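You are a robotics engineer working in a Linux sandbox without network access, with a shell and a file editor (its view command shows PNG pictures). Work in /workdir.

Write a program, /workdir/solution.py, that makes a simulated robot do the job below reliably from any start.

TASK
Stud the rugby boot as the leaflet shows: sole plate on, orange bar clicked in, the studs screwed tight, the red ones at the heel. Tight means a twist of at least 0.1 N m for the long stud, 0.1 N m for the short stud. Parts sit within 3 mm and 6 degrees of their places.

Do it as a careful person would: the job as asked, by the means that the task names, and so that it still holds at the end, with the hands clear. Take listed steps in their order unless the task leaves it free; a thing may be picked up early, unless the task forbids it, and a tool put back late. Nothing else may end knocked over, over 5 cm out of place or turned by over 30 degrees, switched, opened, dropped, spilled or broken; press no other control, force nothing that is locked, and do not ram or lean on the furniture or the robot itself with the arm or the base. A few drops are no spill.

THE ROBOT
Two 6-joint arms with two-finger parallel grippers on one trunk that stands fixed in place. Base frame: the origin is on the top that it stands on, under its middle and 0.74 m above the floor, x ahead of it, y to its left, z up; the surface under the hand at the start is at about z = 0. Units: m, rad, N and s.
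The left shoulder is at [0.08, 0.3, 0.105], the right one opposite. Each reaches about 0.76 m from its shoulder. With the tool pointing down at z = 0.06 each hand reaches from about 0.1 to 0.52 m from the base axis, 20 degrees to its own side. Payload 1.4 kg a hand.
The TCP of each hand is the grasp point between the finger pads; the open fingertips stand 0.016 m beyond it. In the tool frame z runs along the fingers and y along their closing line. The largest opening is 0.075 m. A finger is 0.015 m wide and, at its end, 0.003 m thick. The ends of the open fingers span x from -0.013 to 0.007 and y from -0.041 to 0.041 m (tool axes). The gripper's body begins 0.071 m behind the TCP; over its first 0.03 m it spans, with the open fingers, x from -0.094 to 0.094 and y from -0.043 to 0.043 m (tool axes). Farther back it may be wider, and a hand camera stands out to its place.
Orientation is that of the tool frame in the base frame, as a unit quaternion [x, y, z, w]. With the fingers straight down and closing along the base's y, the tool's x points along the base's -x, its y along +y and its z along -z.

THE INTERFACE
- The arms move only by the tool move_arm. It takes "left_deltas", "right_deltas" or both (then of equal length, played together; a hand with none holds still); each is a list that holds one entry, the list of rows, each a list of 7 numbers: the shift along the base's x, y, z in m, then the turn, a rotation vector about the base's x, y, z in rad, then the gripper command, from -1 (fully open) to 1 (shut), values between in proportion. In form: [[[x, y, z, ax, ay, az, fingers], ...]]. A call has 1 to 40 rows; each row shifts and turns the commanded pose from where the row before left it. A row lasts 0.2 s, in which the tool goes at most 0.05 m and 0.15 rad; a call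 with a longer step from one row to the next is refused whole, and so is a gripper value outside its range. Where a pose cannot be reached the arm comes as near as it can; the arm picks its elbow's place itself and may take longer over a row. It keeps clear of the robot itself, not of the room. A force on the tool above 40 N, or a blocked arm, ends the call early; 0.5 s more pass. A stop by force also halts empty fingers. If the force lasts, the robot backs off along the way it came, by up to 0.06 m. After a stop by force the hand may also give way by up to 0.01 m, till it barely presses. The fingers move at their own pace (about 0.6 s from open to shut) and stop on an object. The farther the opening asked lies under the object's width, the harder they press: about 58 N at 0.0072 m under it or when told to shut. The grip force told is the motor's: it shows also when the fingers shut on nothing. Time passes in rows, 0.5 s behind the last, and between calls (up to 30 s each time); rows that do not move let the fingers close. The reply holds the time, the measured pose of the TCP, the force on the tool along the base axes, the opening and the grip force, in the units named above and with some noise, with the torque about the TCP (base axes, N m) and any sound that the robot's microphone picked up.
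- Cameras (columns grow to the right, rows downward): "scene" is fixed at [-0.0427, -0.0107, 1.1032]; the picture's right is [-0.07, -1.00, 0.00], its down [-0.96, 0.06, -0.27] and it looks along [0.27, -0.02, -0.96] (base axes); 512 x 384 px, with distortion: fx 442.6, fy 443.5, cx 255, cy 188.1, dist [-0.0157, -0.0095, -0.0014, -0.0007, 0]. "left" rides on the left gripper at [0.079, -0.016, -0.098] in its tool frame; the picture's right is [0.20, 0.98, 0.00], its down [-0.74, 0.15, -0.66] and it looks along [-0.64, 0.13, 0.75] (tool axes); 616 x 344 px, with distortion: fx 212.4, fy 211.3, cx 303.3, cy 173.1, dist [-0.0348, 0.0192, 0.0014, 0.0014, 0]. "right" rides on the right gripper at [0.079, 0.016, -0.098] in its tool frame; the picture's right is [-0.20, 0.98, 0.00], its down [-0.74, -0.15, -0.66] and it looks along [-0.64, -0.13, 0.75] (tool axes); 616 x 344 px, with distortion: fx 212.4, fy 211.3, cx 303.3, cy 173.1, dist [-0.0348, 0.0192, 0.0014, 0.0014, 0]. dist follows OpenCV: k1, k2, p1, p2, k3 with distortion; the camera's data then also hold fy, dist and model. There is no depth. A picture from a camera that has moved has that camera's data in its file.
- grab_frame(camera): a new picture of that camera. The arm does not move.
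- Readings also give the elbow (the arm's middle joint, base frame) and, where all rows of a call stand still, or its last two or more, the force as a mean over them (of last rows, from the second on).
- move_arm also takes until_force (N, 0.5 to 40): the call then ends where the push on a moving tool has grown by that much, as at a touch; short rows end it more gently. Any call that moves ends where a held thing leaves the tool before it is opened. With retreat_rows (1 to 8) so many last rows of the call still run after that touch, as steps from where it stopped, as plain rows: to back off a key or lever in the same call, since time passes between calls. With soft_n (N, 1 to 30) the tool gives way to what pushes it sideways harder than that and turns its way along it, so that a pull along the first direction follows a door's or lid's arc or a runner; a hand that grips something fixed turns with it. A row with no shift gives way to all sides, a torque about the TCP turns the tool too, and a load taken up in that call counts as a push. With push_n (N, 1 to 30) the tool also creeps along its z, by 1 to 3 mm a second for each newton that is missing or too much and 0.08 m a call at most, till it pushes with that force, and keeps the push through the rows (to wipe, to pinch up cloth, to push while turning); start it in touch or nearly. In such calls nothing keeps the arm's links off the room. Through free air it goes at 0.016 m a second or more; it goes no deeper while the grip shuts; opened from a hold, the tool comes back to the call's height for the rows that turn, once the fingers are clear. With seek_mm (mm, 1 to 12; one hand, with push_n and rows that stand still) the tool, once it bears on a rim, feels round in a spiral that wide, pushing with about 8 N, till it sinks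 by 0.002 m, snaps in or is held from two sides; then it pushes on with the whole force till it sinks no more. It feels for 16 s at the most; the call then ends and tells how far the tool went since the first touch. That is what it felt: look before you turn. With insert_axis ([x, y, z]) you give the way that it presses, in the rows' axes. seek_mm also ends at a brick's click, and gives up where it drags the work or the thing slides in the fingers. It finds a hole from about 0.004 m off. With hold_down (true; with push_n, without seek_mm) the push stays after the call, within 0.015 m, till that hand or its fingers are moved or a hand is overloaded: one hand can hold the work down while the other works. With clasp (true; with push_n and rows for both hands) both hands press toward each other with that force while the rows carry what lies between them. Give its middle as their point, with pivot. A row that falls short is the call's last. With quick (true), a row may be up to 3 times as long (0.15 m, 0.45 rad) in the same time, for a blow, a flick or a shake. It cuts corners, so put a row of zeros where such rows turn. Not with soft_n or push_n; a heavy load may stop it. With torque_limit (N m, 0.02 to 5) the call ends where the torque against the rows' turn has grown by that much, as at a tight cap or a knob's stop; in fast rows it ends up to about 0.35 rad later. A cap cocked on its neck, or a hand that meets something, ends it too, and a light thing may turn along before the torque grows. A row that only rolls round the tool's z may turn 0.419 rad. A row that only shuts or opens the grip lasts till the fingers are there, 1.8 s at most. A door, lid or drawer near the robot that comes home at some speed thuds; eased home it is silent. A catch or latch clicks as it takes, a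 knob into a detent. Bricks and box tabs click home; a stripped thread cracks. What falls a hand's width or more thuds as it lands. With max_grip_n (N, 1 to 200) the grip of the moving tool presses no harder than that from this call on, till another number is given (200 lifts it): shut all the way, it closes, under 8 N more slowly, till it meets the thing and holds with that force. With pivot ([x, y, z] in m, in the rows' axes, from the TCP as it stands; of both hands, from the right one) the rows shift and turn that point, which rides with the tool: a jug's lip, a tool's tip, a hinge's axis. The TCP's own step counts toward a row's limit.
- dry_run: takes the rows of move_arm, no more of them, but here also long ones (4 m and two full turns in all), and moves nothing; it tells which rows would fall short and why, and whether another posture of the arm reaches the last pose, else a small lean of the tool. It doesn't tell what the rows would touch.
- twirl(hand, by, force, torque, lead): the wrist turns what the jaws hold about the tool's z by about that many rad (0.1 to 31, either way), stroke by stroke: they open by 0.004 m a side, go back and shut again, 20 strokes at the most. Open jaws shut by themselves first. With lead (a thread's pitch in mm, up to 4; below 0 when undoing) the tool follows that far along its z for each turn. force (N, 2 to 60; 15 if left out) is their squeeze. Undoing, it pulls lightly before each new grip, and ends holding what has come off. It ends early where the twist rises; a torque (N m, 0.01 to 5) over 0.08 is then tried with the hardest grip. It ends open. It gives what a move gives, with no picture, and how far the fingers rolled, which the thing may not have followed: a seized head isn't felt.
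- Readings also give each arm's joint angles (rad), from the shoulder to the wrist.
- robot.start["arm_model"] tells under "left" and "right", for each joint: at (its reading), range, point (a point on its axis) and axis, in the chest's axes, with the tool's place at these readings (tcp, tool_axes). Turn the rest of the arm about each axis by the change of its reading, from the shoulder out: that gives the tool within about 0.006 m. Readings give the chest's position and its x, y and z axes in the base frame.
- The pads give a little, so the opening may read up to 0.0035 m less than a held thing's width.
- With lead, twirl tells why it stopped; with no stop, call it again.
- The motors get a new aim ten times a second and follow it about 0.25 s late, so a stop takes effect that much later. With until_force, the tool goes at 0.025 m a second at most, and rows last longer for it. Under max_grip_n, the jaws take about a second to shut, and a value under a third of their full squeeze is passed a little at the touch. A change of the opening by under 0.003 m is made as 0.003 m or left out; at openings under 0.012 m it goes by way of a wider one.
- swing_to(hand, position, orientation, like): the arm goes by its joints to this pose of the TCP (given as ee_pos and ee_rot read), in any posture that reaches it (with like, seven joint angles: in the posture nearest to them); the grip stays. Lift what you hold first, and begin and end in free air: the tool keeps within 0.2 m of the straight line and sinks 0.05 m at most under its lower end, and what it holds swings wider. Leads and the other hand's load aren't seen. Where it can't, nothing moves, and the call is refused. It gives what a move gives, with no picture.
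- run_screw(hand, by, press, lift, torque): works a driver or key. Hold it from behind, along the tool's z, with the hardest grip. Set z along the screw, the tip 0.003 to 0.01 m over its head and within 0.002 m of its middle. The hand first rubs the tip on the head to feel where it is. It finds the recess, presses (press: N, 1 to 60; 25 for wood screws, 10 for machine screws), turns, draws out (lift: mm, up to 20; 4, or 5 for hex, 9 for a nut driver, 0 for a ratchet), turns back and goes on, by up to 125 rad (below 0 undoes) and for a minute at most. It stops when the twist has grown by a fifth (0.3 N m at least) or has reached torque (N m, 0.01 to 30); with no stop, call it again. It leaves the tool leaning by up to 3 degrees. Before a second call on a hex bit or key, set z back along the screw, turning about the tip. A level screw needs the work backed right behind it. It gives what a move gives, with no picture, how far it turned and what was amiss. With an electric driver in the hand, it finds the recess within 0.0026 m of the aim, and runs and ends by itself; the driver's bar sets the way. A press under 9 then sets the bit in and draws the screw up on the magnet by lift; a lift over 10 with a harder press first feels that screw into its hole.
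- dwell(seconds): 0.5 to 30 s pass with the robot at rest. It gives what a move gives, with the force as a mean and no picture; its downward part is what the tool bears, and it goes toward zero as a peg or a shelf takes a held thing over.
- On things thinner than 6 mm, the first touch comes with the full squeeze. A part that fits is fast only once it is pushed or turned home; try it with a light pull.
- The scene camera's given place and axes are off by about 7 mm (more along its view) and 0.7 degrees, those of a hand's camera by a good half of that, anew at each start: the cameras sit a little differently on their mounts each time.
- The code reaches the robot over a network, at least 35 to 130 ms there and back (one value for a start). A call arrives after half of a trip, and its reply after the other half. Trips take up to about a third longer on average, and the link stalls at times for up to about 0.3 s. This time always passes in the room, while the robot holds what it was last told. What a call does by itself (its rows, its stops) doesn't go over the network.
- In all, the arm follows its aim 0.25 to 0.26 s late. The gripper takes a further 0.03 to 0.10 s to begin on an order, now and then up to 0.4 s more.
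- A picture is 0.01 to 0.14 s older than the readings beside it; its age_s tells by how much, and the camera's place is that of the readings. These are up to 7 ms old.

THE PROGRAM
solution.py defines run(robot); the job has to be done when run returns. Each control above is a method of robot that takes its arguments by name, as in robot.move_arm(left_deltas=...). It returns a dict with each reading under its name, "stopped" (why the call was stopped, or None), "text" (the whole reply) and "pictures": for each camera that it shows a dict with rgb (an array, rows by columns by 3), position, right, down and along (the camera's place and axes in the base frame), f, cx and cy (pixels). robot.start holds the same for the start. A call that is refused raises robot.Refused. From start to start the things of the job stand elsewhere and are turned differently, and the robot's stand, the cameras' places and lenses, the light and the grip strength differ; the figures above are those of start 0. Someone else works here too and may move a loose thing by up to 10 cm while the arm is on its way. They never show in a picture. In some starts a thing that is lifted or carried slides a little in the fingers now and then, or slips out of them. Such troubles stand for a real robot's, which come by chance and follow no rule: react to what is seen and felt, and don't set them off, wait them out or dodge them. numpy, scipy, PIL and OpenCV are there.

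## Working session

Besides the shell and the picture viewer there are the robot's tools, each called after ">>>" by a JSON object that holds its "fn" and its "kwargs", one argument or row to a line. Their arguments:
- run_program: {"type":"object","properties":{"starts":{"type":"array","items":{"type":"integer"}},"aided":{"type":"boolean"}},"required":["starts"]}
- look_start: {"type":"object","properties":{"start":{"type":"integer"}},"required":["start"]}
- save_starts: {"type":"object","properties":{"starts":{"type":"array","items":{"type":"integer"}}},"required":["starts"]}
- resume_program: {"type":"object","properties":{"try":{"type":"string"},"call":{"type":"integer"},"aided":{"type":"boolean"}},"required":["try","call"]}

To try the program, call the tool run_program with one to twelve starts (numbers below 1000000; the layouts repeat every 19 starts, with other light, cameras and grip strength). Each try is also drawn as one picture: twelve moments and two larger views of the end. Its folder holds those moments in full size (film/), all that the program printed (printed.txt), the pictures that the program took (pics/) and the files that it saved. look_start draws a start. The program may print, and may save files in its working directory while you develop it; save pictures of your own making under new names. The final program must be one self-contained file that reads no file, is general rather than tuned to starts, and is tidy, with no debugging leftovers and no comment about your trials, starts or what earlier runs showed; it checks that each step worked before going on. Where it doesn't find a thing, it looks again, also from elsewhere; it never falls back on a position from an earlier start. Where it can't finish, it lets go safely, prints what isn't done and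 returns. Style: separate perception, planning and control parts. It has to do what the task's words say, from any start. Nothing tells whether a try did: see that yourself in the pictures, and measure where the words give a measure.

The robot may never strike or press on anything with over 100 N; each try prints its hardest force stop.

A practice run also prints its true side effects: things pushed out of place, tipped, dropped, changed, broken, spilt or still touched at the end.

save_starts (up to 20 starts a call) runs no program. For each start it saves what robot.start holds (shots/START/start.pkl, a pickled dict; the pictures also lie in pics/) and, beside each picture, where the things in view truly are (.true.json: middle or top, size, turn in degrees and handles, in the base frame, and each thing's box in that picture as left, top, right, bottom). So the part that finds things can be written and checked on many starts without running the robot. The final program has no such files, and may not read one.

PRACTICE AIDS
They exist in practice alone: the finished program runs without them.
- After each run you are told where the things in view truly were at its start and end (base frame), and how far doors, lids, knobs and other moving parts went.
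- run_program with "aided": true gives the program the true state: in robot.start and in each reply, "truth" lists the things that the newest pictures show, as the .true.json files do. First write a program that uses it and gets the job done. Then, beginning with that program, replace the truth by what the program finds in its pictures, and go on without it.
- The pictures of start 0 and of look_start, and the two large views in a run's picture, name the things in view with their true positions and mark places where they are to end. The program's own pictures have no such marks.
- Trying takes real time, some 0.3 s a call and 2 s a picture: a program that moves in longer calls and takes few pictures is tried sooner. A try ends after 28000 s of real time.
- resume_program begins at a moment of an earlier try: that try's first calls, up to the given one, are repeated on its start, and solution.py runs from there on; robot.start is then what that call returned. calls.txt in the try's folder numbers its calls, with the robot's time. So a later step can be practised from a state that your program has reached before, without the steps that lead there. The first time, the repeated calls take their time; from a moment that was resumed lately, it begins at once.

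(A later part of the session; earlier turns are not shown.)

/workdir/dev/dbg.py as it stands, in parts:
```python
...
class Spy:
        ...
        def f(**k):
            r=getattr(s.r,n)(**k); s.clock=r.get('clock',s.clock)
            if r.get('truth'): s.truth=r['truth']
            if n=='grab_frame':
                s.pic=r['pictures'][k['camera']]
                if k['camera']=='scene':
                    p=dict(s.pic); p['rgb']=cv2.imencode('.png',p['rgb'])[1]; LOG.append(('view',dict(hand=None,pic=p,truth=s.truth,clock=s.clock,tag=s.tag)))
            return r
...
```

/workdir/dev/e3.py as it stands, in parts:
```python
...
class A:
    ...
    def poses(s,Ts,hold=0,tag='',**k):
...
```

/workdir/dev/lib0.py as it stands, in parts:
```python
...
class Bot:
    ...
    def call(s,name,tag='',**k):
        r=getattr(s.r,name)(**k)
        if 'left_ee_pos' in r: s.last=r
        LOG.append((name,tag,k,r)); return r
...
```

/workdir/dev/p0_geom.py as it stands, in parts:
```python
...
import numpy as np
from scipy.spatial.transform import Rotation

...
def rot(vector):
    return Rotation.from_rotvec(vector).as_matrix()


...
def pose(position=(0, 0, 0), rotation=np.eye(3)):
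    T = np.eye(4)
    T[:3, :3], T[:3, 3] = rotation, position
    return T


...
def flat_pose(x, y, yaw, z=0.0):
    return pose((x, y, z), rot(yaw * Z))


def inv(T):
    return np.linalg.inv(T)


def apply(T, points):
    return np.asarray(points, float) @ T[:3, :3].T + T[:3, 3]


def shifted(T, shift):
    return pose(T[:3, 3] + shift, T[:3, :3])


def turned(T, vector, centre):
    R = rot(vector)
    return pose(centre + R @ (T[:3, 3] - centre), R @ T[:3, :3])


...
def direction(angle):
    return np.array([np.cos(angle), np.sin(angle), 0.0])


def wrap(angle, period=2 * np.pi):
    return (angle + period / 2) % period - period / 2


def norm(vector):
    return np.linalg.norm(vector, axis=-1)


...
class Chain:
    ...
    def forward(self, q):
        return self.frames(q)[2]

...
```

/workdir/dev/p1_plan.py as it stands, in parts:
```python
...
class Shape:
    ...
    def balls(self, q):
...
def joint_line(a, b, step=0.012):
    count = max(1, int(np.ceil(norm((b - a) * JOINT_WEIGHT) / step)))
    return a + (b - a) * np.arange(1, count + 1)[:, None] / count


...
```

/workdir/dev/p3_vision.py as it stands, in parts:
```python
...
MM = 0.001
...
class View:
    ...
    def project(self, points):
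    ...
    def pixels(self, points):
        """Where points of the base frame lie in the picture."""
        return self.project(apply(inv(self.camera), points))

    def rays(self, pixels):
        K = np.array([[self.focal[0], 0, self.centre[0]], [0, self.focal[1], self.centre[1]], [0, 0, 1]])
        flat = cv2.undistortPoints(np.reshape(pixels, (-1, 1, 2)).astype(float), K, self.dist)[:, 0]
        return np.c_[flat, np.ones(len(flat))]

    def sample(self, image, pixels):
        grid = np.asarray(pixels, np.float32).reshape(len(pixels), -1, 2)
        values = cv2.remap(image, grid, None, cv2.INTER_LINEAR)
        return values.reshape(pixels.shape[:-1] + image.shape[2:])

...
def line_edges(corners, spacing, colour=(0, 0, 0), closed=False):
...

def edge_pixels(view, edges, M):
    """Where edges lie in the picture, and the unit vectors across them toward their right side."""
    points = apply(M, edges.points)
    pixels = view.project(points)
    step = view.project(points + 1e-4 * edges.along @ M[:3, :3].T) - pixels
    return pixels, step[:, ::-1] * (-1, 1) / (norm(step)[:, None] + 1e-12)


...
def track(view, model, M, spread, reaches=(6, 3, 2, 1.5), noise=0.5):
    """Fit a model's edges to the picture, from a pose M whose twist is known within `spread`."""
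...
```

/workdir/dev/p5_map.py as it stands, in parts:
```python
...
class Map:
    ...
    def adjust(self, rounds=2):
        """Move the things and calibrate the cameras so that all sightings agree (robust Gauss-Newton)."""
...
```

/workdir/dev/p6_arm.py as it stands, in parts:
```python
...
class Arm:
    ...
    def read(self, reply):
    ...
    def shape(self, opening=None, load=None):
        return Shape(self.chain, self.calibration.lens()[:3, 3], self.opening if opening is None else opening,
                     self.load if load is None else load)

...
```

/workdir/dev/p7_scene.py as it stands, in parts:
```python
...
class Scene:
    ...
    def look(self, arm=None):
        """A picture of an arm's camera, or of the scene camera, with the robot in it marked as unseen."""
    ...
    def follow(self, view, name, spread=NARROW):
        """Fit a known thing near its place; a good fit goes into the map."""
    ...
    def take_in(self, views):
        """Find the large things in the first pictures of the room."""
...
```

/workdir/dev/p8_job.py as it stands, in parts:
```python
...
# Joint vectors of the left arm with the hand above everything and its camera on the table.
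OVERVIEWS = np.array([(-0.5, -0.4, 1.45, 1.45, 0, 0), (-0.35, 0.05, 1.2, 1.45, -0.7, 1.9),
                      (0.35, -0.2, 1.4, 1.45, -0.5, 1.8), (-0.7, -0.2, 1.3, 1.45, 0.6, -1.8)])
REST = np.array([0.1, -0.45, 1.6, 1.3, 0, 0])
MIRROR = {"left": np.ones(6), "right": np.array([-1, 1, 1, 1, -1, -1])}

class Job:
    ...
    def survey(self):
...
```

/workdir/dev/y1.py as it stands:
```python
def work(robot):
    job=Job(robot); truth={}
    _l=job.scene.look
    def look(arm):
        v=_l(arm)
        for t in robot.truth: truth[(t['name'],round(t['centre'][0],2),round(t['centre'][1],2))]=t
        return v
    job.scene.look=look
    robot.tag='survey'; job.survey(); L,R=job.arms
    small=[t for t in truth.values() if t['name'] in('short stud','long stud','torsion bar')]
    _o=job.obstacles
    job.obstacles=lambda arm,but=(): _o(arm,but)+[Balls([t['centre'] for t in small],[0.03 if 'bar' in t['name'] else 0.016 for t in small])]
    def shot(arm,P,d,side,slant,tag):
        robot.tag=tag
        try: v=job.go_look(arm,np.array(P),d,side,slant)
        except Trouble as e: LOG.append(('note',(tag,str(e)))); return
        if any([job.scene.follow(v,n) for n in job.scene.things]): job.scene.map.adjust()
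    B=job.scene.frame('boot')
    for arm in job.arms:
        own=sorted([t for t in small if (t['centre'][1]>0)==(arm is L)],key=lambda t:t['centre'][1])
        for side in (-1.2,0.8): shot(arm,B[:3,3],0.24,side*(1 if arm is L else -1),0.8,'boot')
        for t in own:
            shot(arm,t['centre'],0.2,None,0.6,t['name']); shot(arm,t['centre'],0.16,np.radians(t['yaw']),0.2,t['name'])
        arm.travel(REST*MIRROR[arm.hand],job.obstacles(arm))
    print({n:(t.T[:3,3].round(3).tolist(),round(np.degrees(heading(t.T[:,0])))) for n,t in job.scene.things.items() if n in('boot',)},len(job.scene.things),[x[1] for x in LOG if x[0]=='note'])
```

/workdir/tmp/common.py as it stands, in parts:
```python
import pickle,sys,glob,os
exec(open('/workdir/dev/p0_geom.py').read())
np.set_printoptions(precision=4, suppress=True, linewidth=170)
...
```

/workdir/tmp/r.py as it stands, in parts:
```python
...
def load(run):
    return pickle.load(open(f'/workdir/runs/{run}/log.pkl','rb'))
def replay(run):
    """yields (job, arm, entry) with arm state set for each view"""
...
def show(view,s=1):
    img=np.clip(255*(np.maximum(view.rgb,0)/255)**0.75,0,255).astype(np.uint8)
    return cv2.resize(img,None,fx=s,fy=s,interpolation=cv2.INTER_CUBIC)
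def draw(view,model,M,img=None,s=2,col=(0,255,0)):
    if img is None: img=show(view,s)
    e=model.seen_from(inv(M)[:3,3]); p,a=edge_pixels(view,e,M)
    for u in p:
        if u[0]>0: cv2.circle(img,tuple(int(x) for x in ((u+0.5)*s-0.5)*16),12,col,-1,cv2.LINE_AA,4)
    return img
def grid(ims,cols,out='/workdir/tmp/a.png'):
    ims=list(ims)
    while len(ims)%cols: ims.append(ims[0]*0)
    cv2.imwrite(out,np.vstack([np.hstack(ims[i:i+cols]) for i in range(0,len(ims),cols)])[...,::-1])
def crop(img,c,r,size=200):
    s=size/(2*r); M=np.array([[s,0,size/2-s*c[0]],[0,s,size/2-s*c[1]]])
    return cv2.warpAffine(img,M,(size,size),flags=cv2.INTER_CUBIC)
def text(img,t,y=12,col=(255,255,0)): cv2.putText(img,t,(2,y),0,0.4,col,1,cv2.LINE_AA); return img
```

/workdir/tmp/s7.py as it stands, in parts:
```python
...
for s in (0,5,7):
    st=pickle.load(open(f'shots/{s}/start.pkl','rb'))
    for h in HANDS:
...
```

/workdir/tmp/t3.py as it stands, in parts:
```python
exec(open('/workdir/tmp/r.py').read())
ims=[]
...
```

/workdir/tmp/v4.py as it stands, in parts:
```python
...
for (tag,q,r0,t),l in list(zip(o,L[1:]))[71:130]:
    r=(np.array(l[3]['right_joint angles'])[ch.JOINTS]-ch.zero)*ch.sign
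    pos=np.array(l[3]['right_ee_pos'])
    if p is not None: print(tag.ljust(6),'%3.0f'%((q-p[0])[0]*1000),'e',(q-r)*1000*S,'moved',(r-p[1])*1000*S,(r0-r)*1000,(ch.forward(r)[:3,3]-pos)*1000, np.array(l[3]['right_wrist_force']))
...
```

View /workdir/tmp/a.png

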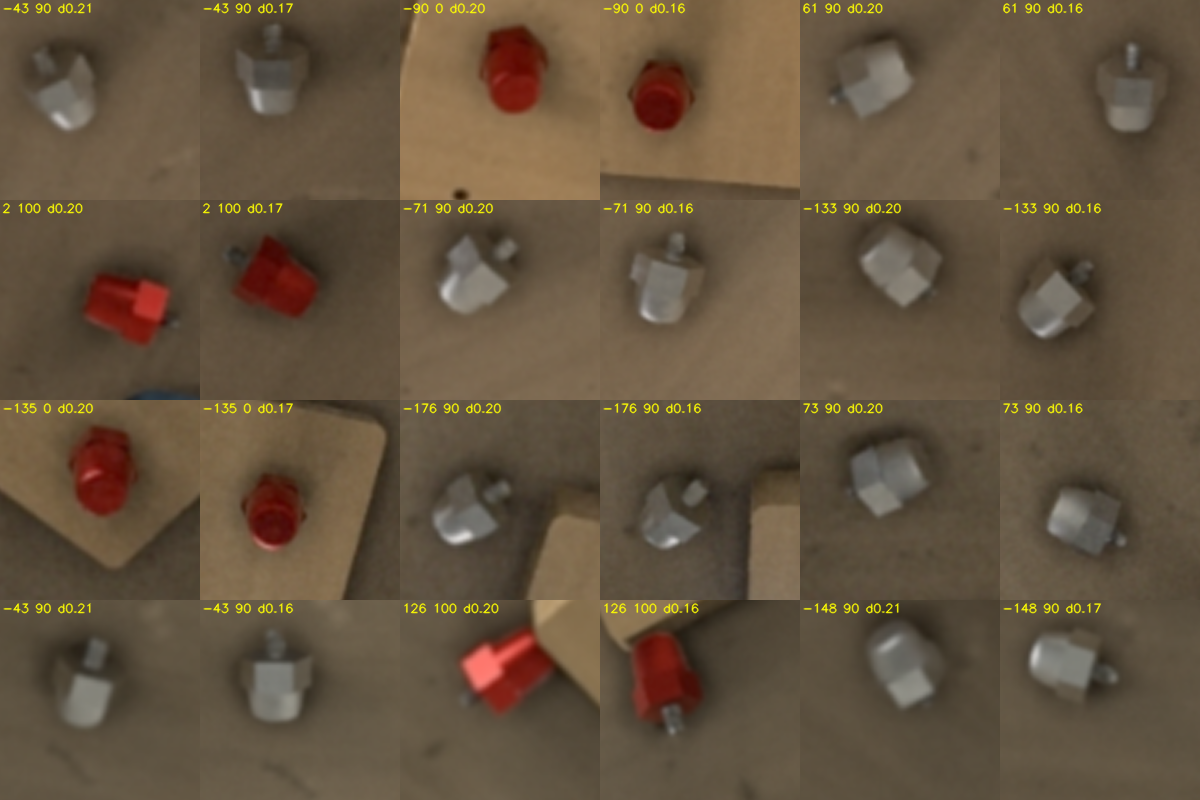

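```bash
cd /workdir; python - <<'EOF'
s=open('dev/p0_geom.py').read()
s=s.replace("from scipy.spatial.transform","from scipy.spatial import ConvexHull\nfrom scipy.spatial.transform")
open('dev/p0_geom.py','w').write(s)
s=open('dev/p3_vision.py').read()
a=s.index("def edge_pixels")
s=s[:a]+'''class Solid:
    """A small thing made of convex pieces. Creases show wherever they face the eye, soft edges only in outline."""

    def __init__(self, pieces, spacing):
        self.corners, self.planes, edges, faces = np.vstack(pieces), [], [], []
        for corners in pieces:
            hull = ConvexHull(corners)
            self.planes.append(np.unique(hull.equations.round(6), axis=0))
            for face, neighbours in enumerate(hull.neighbors):
                for k, other in enumerate(neighbours):
                    sides = hull.equations[[face, other]]
                    if other > face and sides[0, :3] @ sides[1, :3] < 0.9999:
                        edges.append(line_edges(corners[np.delete(hull.simplices[face], k)], spacing))
                        faces += [sides] * len(edges[-1].points)
        self.edges, self.faces = sum(edges[1:], edges[0]), np.array(faces)
        self.crease = (self.faces[:, 0, :3] * self.faces[:, 1, :3]).sum(1) < 0.7

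    def seen_from(self, eye):
        sight = eye - self.edges.points
        facing = np.einsum("nfk,nk->nf", self.faces[..., :3], sight / norm(sight)[:, None])
        outline = facing.prod(1) < 0
        shown = np.flatnonzero(np.where(self.crease, facing.max(1) > 0.1, outline))
        for planes in self.planes:
            height = self.edges.points[shown] @ planes[:, :3].T + planes[:, 3] + 0.0001
            rise = sight[shown] @ planes[:, :3].T + 1e-12
            enter, leave = np.where(rise < 0, -height / rise, 0).max(1), np.where(rise > 0, -height / rise, 1).min(1)
            shown = shown[enter > leave]
        return self.edges[shown]


'''+s[a:]
open('dev/p3_vision.py','w').write(s)
EOF
cat > tmp/t4.py <<'EOF'
exec(open('/workdir/tmp/r.py').read())
D=[]
for run in sys.argv[1:]:
    V=[]; done=False; items=[]
    for job,arm,e in replay(run):
        if e['tag']=='survey': V.append(job.scene.look(arm)); continue
        if not done: job.scene.take_in(V); done=True; tr={t['name']:t for t in e['truth']}
        v=job.scene.look(arm)
        if any([job.scene.follow(v,n) for n in ('boot','plate','holder') if n in job.scene.things]): job.scene.map.adjust()
        if 'stud' in e['tag'] or 'bar' in e['tag']:
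            ts=[t for t in e['truth'] if t['name']==e['tag']]
            if not ts: continue
            t=min(ts,key=lambda t:norm(v.pixels(np.array(t['centre']))-(303,105)))
            items.append((v,t))
    for v,t in items: D.append(dict(run=run,rgb=v.rgb,open=v.open,cam=v.camera,focal=v.focal,centre=v.centre,dist=v.dist,t=t))
pickle.dump(D,open('tmp/close.pkl','wb')); print(len(D))
EOF
python tmp/t4.py 026_start0 026_start7
cat > tmp/c.py <<'EOF'
exec(open('/workdir/tmp/r.py').read())
class CV(View):
    def __init__(s,d): s.__dict__.update({k:d[k] for k in('rgb','open','focal','centre','dist')}); s._c=d['cam']; s.t=d['t']
    camera=property(lambda s:s._c)
C=[CV(d) for d in pickle.load(open('/workdir/tmp/close.pkl','rb'))]
def ring(r,z,n): return np.array([r*direction(a)+z*Z for a in np.arange(n)*2*np.pi/n])*MM
def stud(L,h,r1,r2,rs=2.4,ls=7,af=17,sp=0.0015):
    R=af/np.sqrt(3)
    return Solid([np.vstack([ring(R,0,6),ring(R,h,6)]),np.vstack([ring(r1,h-1,20),ring(r2,L,20)]),np.vstack([ring(rs,1,10),ring(rs,-ls,10)])],sp)
def rest(t,L):
    # stud frame: z toward the cone, x through a corner of the hex
    tilt=np.radians(t['tilt'])
    if tilt<0.3: return pose((0,0,0.015))
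    R=rot(tilt*Y)@rot(np.pi/2*Z)
    return pose((0,0,t['centre'][2]-0.0005),R)@pose((0,0,-(L-7)/2*MM))
def tensor(v,s0=3):
    gx=cv2.Sobel(v.rgb,cv2.CV_32F,1,0,scale=1/8); gy=cv2.Sobel(v.rgb,cv2.CV_32F,0,1,scale=1/8)
    xx,xy,yy=(gx*gx).sum(2),(gx*gy).sum(2),(gy*gy).sum(2)
    tr=xx+yy
    return np.dstack([xx-yy,2*xy])/(np.sqrt(tr+1e-6)*(np.sqrt(tr)+s0))[...,None]
def scan(v,model,poses,reach,G):
    off=np.stack(np.meshgrid(*[np.arange(-reach,reach+0.1)]*2),-1).reshape(-1,2); out=[]
    for T in poses:
        M=inv(v.camera)@T; e=model.seen_from(inv(M)[:3,3]); p,a=edge_pixels(v,e,M)
        w=np.c_[a[:,0]**2-a[:,1]**2,2*a[:,0]*a[:,1]]
        s=(v.sample(G,off[:,None]+p)*w).sum((1,2))/len(p)
        k=s.argmax(); out.append((s[k],*off[k]))
    return np.array(out)
def moveto(v,T,off):
    P=T[:3,3]; d=v.camera[:3,:3]@v.rays(v.pixels(P)+off)[0]; o=v.camera[:3,3]
    return pose(o+d*(P[2]-o[2])/d[2],T[:3,:3])
EOF
cat > tmp/t5.py <<'EOF'
exec(open('/workdir/tmp/c.py').read())
ims=[]
for v in C:
    t=v.t
    if 'stud' not in t['name']: continue
    L=21 if 'long' in t['name'] else 17; m=stud(L,9,8.3,6.2); G=tensor(v,float(sys.argv[1])); t0=time.time()
    yaws=np.radians(np.arange(0,360,6)); poses=[flat_pose(*t['centre'][:2],y)@rest(t,L) for y in yaws]
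    s=scan(v,m,poses,18,G); k=s[:,0].argmax(); T=moveto(v,poses[k],s[k,1:])
    per=np.pi/3 if t['tilt']<10 else 2*np.pi
    second=s[abs(wrap(yaws-yaws[k],per))>0.4,0].max()
    M=inv(v.camera)@T; f=track(v,m,M,[0.002]*3+[0.1]*3,(2,1.5,1.5))
    d=norm(M[:3,3]); r=0.022*212/d; p=v.project(apply(M,(0,0,0.006)))
    img=draw(v,m,f.M,s=6); img=crop(img,(p+.5)*6-.5,r*6,200)
    ims.append(text(img,f"{np.degrees(wrap(yaws[k]-np.radians(t['yaw']),per)):.0f} {s[k,0]:.2f} {second:.2f} {f.share:.2f}"))
print(time.time()-t0); grid(ims,6)
EOF
python tmp/t5.py 6
```

```text
28
0.20502495765686035
```

View /workdir/tmp/a.png

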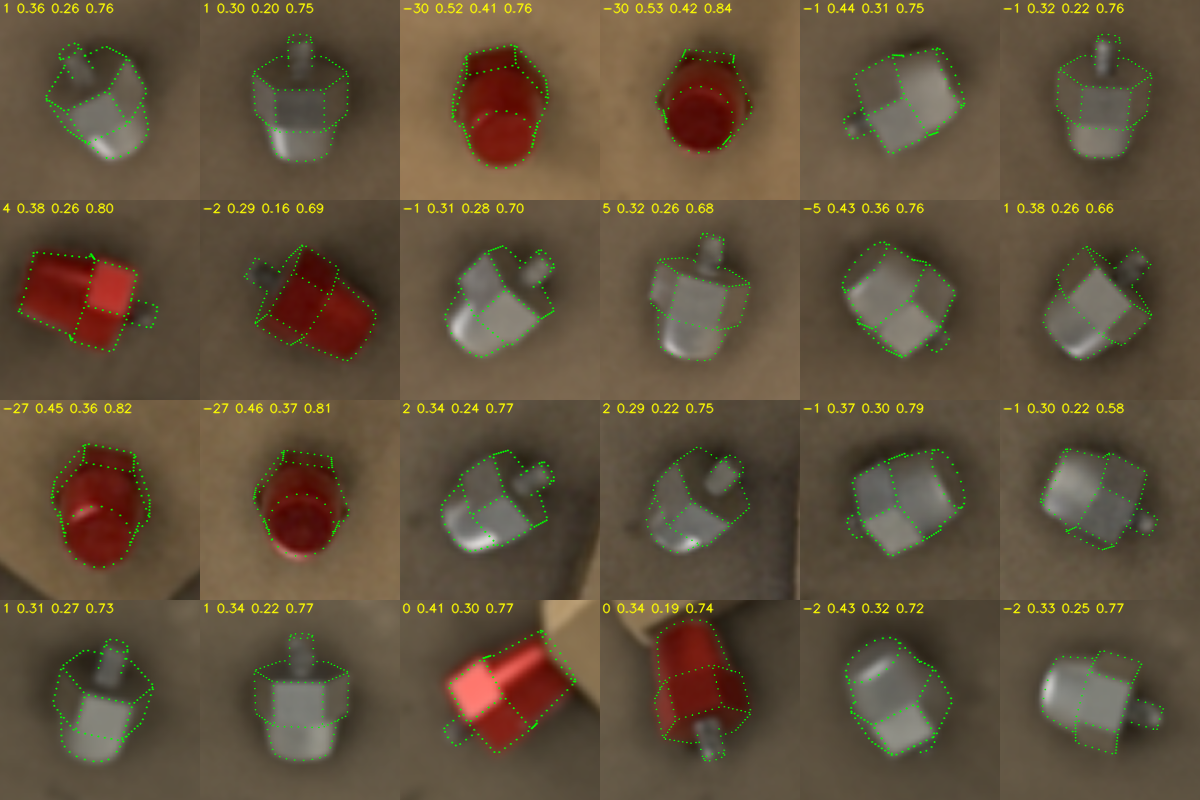

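```bash
cd /workdir; cat > tmp/t6.py <<'EOF'
exec(open('/workdir/tmp/c.py').read())
from scipy.optimize import minimize
def stud2(L,h,r1,r2,rs,ls,af,cap,cr,sp=0.0015):
    R=af/np.sqrt(3)
    return Solid([np.vstack([ring(R,0,6),ring(R,h,6)]),np.vstack([ring(r1,h-0.01,20),ring(r2,L-cap,20),ring(r2-cr,L,20)]),np.vstack([ring(rs,1,10),ring(rs,-ls,10)])],sp)
def sharp(v):
    big=cv2.resize(v.rgb,None,fx=1,fy=1); return tensor(v,15)
for name,L in (('short stud',17),('long stud',21)):
    S=[]
    for v in C:
        t=v.t
        if t['name']!=name: continue
        m=stud(L,9,8.3,6.2); G=tensor(v,6); y=np.radians(t['yaw']+(30 if t['tilt']<10 else 0)); T=flat_pose(*t['centre'][:2],y)@rest(t,L)
        T=moveto(v,T,scan(v,m,[T],18,G)[0,1:]); S.append([v,T,sharp(v)])
    def sc(v,T,G,e):
        M=inv(v.camera)@T; p,a=edge_pixels(v,e,M)
        return (v.sample(G,p[None])[0]*np.c_[a[:,0]**2-a[:,1]**2,2*a[:,0]*a[:,1]]).sum(1).mean()
    def total(P,refit=False):
        m=stud2(*P); tot=0
        for s in S:
            v,T,G=s; e=m.seen_from(apply(inv(T),v.camera[:3,3]))
            mv=lambda x: turned(shifted(T,(x[0]*MM,x[1]*MM,x[3]*MM)),x[2]*0.1*Z,T[:3,3])
            if refit:
                r=minimize(lambda x:-sc(v,mv(x),G,e)+0.002*x[3]**2,np.zeros(4),method='Nelder-Mead',options=dict(initial_simplex=np.vstack([np.zeros(4),0.3*np.eye(4)]),xatol=0.03,fatol=1e-4)); s[1]=mv(r.x); tot-=r.fun
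            else: tot+=sc(v,T,G,e)
        return tot/len(S)
    P=np.array([L,9,8.3,6.2,2.4,7,17,0.02,0.02])
    for it in range(4):
        b=total(P,True)
        for k in range(7):
            ds=np.arange(-0.6,0.61,0.2); f=[total(P+d*np.eye(9)[k]) for d in ds]; c=np.polyfit(ds,f,2); P[k]+=np.clip(-c[1]/2/c[0] if c[0]<0 else ds[np.argmax(f)],-0.6,0.6)
        print(name,round(b,4),P.round(2))
ims=[]
for v in C:
    if 'bar' in v.t['name']: ims.append(crop(show(v),v.pixels(np.array(v.t['centre'])),55,300))
grid(ims,4)
EOF
time python tmp/t6.py
```

```text
short stud 0.2684 [17.13  8.4   7.88  6.2   2.32  6.99 16.63  0.02  0.02]
short stud 0.2923 [16.95  8.25  7.7   6.22  2.26  6.95 16.62  0.02  0.02]
short stud 0.2934 [16.89  8.14  7.53  6.24  2.22  6.94 16.6   0.02  0.02]
short stud 0.2925 [16.82  8.06  7.33  6.2   2.23  6.96 16.58  0.02  0.02]
long stud 0.2838 [20.4   8.67  7.7   5.96  2.47  6.4  17.09  0.02  0.02]
long stud 0.2909 [20.29  8.4   7.1   5.99  2.63  6.   17.08  0.02  0.02]
long stud 0.2989 [20.22  7.93  7.03  6.01  2.77  5.4  17.1   0.02  0.02]
long stud 0.304 [20.07  7.86  7.    6.02  2.76  5.34 17.06  0.02  0.02]
real	0m9.191s
user	0m9.230s
sys	0m0.147s
```

View /workdir/tmp/a.png

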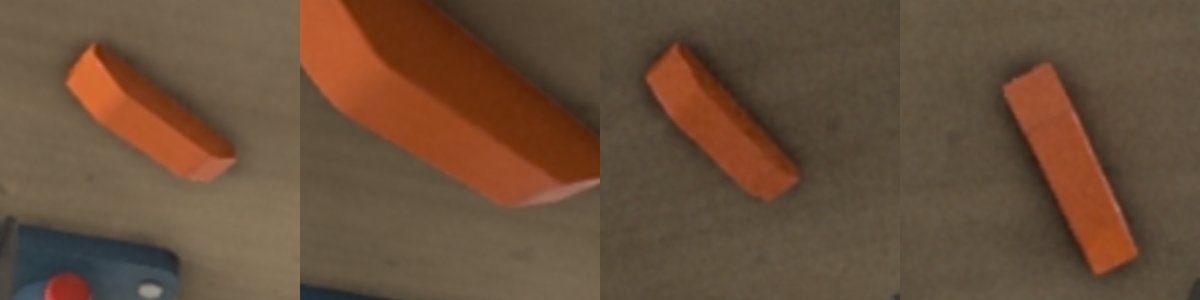

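```bash
cd /workdir; cat > tmp/t7.py <<'EOF'
exec(open('/workdir/tmp/c.py').read())
from scipy.optimize import minimize
def bar(l,a,h,H,w): 
    m=Solid([MM*np.array([(s*x,y,z) for s in(-1,1) for y in(-w,w) for x,z in((l,0),(l,h),(a,H))])],0.003); return m
S=[]
for v in C:
    t=v.t
    if 'bar' not in t['name']: continue
    m=bar(30,18,7,14,7); T=flat_pose(*t['centre'][:2],np.radians(t['yaw'])); T=moveto(v,T,scan(v,m,[T],30,tensor(v,6))[0,1:]); S.append([v,T,tensor(v,15)])
def sc(v,T,G,e):
    M=inv(v.camera)@T; p,a=edge_pixels(v,e,M)
    return (v.sample(G,p[None])[0]*np.c_[a[:,0]**2-a[:,1]**2,2*a[:,0]*a[:,1]]).sum(1).mean()
def total(P,refit=False):
    m=bar(*P); tot=0
    for s in S:
        v,T,G=s; e=m.seen_from(apply(inv(T),v.camera[:3,3]))
        mv=lambda x: turned(shifted(T,(x[0]*MM,x[1]*MM,x[3]*MM)),x[2]*0.03*Z,T[:3,3])
        if refit:
            r=minimize(lambda x:-sc(v,mv(x),G,e)+0.002*x[3]**2,np.zeros(4),method='Nelder-Mead',options=dict(initial_simplex=np.vstack([np.zeros(4),0.5*np.eye(4)]),xatol=0.03,fatol=1e-4)); s[1]=mv(r.x); tot-=r.fun
        else: tot+=sc(v,T,G,e)
    return tot/len(S)
P=np.array([30,18,7,14,7.])
for it in range(6):
    b=total(P,True)
    for k in range(5):
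        ds=np.arange(-3,3.01,0.15); f=[total(P+d*np.eye(5)[k]) for d in ds]; P[k]+=ds[np.argmax(f)]
    print(round(b,4),P.round(2))
ims=[]
for v,T,G in S:
    M=inv(v.camera)@T; ims.append(crop(draw(v,bar(*P),M,s=4),v.project(M[:3,3])*4,4*9/norm(M[:3,3]),300))
grid(ims,4)
EOF
time python tmp/t7.py
```

```text
0.523 [30.   18.    7.   13.85  7.  ]
0.5249 [30.   18.    7.   13.85  7.  ]
0.525 [30.  18.   7.  13.7  7. ]
0.5262 [30.  18.   7.  13.7  7. ]
0.5265 [30.  18.   7.  13.7  7. ]
0.5265 [30.  18.   7.  13.7  7. ]
real	0m4.357s
user	0m4.461s
sys	0m0.100s
```

View /workdir/tmp/a.png

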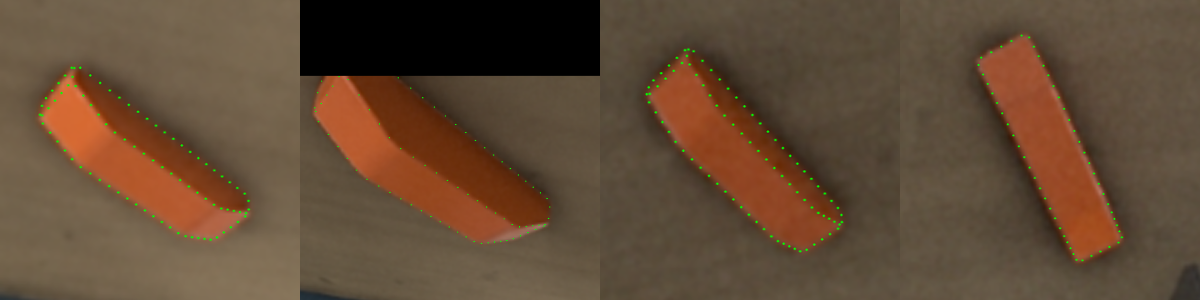

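```bash
cd /workdir; cat > tmp/t8.py <<'EOF'
exec(open('/workdir/tmp/r.py').read())
job,arm,e=next(replay('026_start0')); sh=arm.shape()
def low(a,b):
    B=sh.balls(joint_line(a,b))[:,:sh.hand]; return (B[...,2]-sh.radii[:sh.hand]).min()
O=np.array([(-0.5, -0.4, 1.33, 1.5, 0, 0), (-0.35, 0.0, 1.15, 1.5, -0.7, 1.9),(0.35, -0.2, 1.3, 1.5, -0.5, 1.8), (-0.7, -0.2, 1.2, 1.5, 0.6, -1.8)]); R=np.array([0.1, -0.5, 1.55, 1.3, 0, 0])
for OO,RR in((OVERVIEWS,REST),(O,R)):
    P=[RR,*OO,RR]
    print([round(low(a,b),3) for a,b in zip(P,P[1:])])
    for q in OO: c=arm.calibration.camera(q,0); print('  ',c[:3,3],c[:3,2],arm.chain.forward(q)[:3,3])
for s in (0,2,7,8,16):
    st=pickle.load(open(f'shots/{s}/start.pkl','rb')); print(s,st['left_ee_pos'],st['right_ee_pos'],np.round(st['right_joint angles'],2))
EOF
python tmp/t8.py
```

```text
[np.float64(0.272), np.float64(0.277), np.float64(0.308), np.float64(0.264), np.float64(0.268)]
   [0.1274 0.2447 0.3336] [ 0.9096 -0.3453 -0.2313] [0.2428 0.2001 0.3031]
   [0.318  0.0685 0.4733] [ 0.0649 -0.0766 -0.995 ] [0.3262 0.0549 0.3512]
   [0.3417 0.2597 0.457 ] [ 0.1239  0.22   -0.9676] [0.3605 0.2848 0.3372]
   [0.3064 0.276  0.4822] [ 0.3279 -0.4319 -0.8402] [0.3507 0.2241 0.3785]
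[np.float64(0.298), np.float64(0.303), np.float64(0.33), np.float64(0.287), np.float64(0.294)]
   [0.1195 0.2491 0.3538] [ 0.9217 -0.3519 -0.1633] [0.2366 0.2035 0.3318]
   [0.2932 0.0775 0.4983] [ 0.1117 -0.0937 -0.9893] [0.3072 0.0618 0.3767]
   [0.3294 0.2552 0.4809] [ 0.1691  0.2365 -0.9568] [0.3539 0.2824 0.3625]
   [0.2948 0.2858 0.5029] [ 0.3596 -0.4585 -0.8127] [0.3431 0.2306 0.4026]
0 [0.3972, 0.2946, 0.1146] [0.3978, -0.2945, 0.1222] [0.01 0.45 0.   1.28 1.43 1.56 0.01]
2 [0.3978, 0.2936, 0.1146] [0.3979, -0.2948, 0.1221] [0.01 0.45 0.   1.28 1.43 1.56 0.02]
7 [0.4373, 0.2853, 0.1527] [0.3975, -0.2943, 0.123] [0.01 0.45 0.   1.28 1.43 1.56 0.02]
8 [0.3976, 0.294, 0.1179] [0.3062, -0.2954, 0.1248] [0.01 0.08 0.   1.74 1.33 1.56 0.  ]
16 [0.3983, 0.2942, 0.1128] [0.2219, -0.5072, 0.1225] [-0.78  0.09  0.    1.75  1.31  1.58 -0.77]
```

```bash
cd /workdir; python - <<'EOF'
s=open('dev/p8_job.py').read()
a=s.index("OVERVIEWS = "); b=s.index("MIRROR = ")
s=s[:a]+'''OVERVIEWS = np.array([(-0.5, -0.4, 1.33, 1.5, 0, 0), (-0.35, 0, 1.15, 1.5, -0.7, 1.9),
                      (0.35, -0.2, 1.3, 1.5, -0.5, 1.8), (-0.7, -0.2, 1.2, 1.5, 0.6, -1.8)])
REST = np.array([0.1, -0.5, 1.5, 1.3, 0, 0])
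'''+s[b:]
open('dev/p8_job.py','w').write(s)
s=open('dev/y1.py').read()
s=s.replace("for n in job.scene.things]","for n in job.scene.things if n!='leaflet']").replace("shot(arm,t['centre'],0.2,None,0.6,t['name']); shot(arm,t['centre'],0.16,np.radians(t['yaw']),0.2,t['name'])","shot(arm,t['centre'],0.17,None,0.4,t['name'])")
s=s.replace("job.survey(); L,R","job.survey(); truth.update({(t['name'],round(t['centre'][0],2),round(t['centre'][1],2)):t for t in robot.truth}); L,R").replace("def look(arm):","def look(arm=None):")
open('dev/y1.py','w').write(s)
EOF
./mk dev/y1.py
```

```text
(no output)
```

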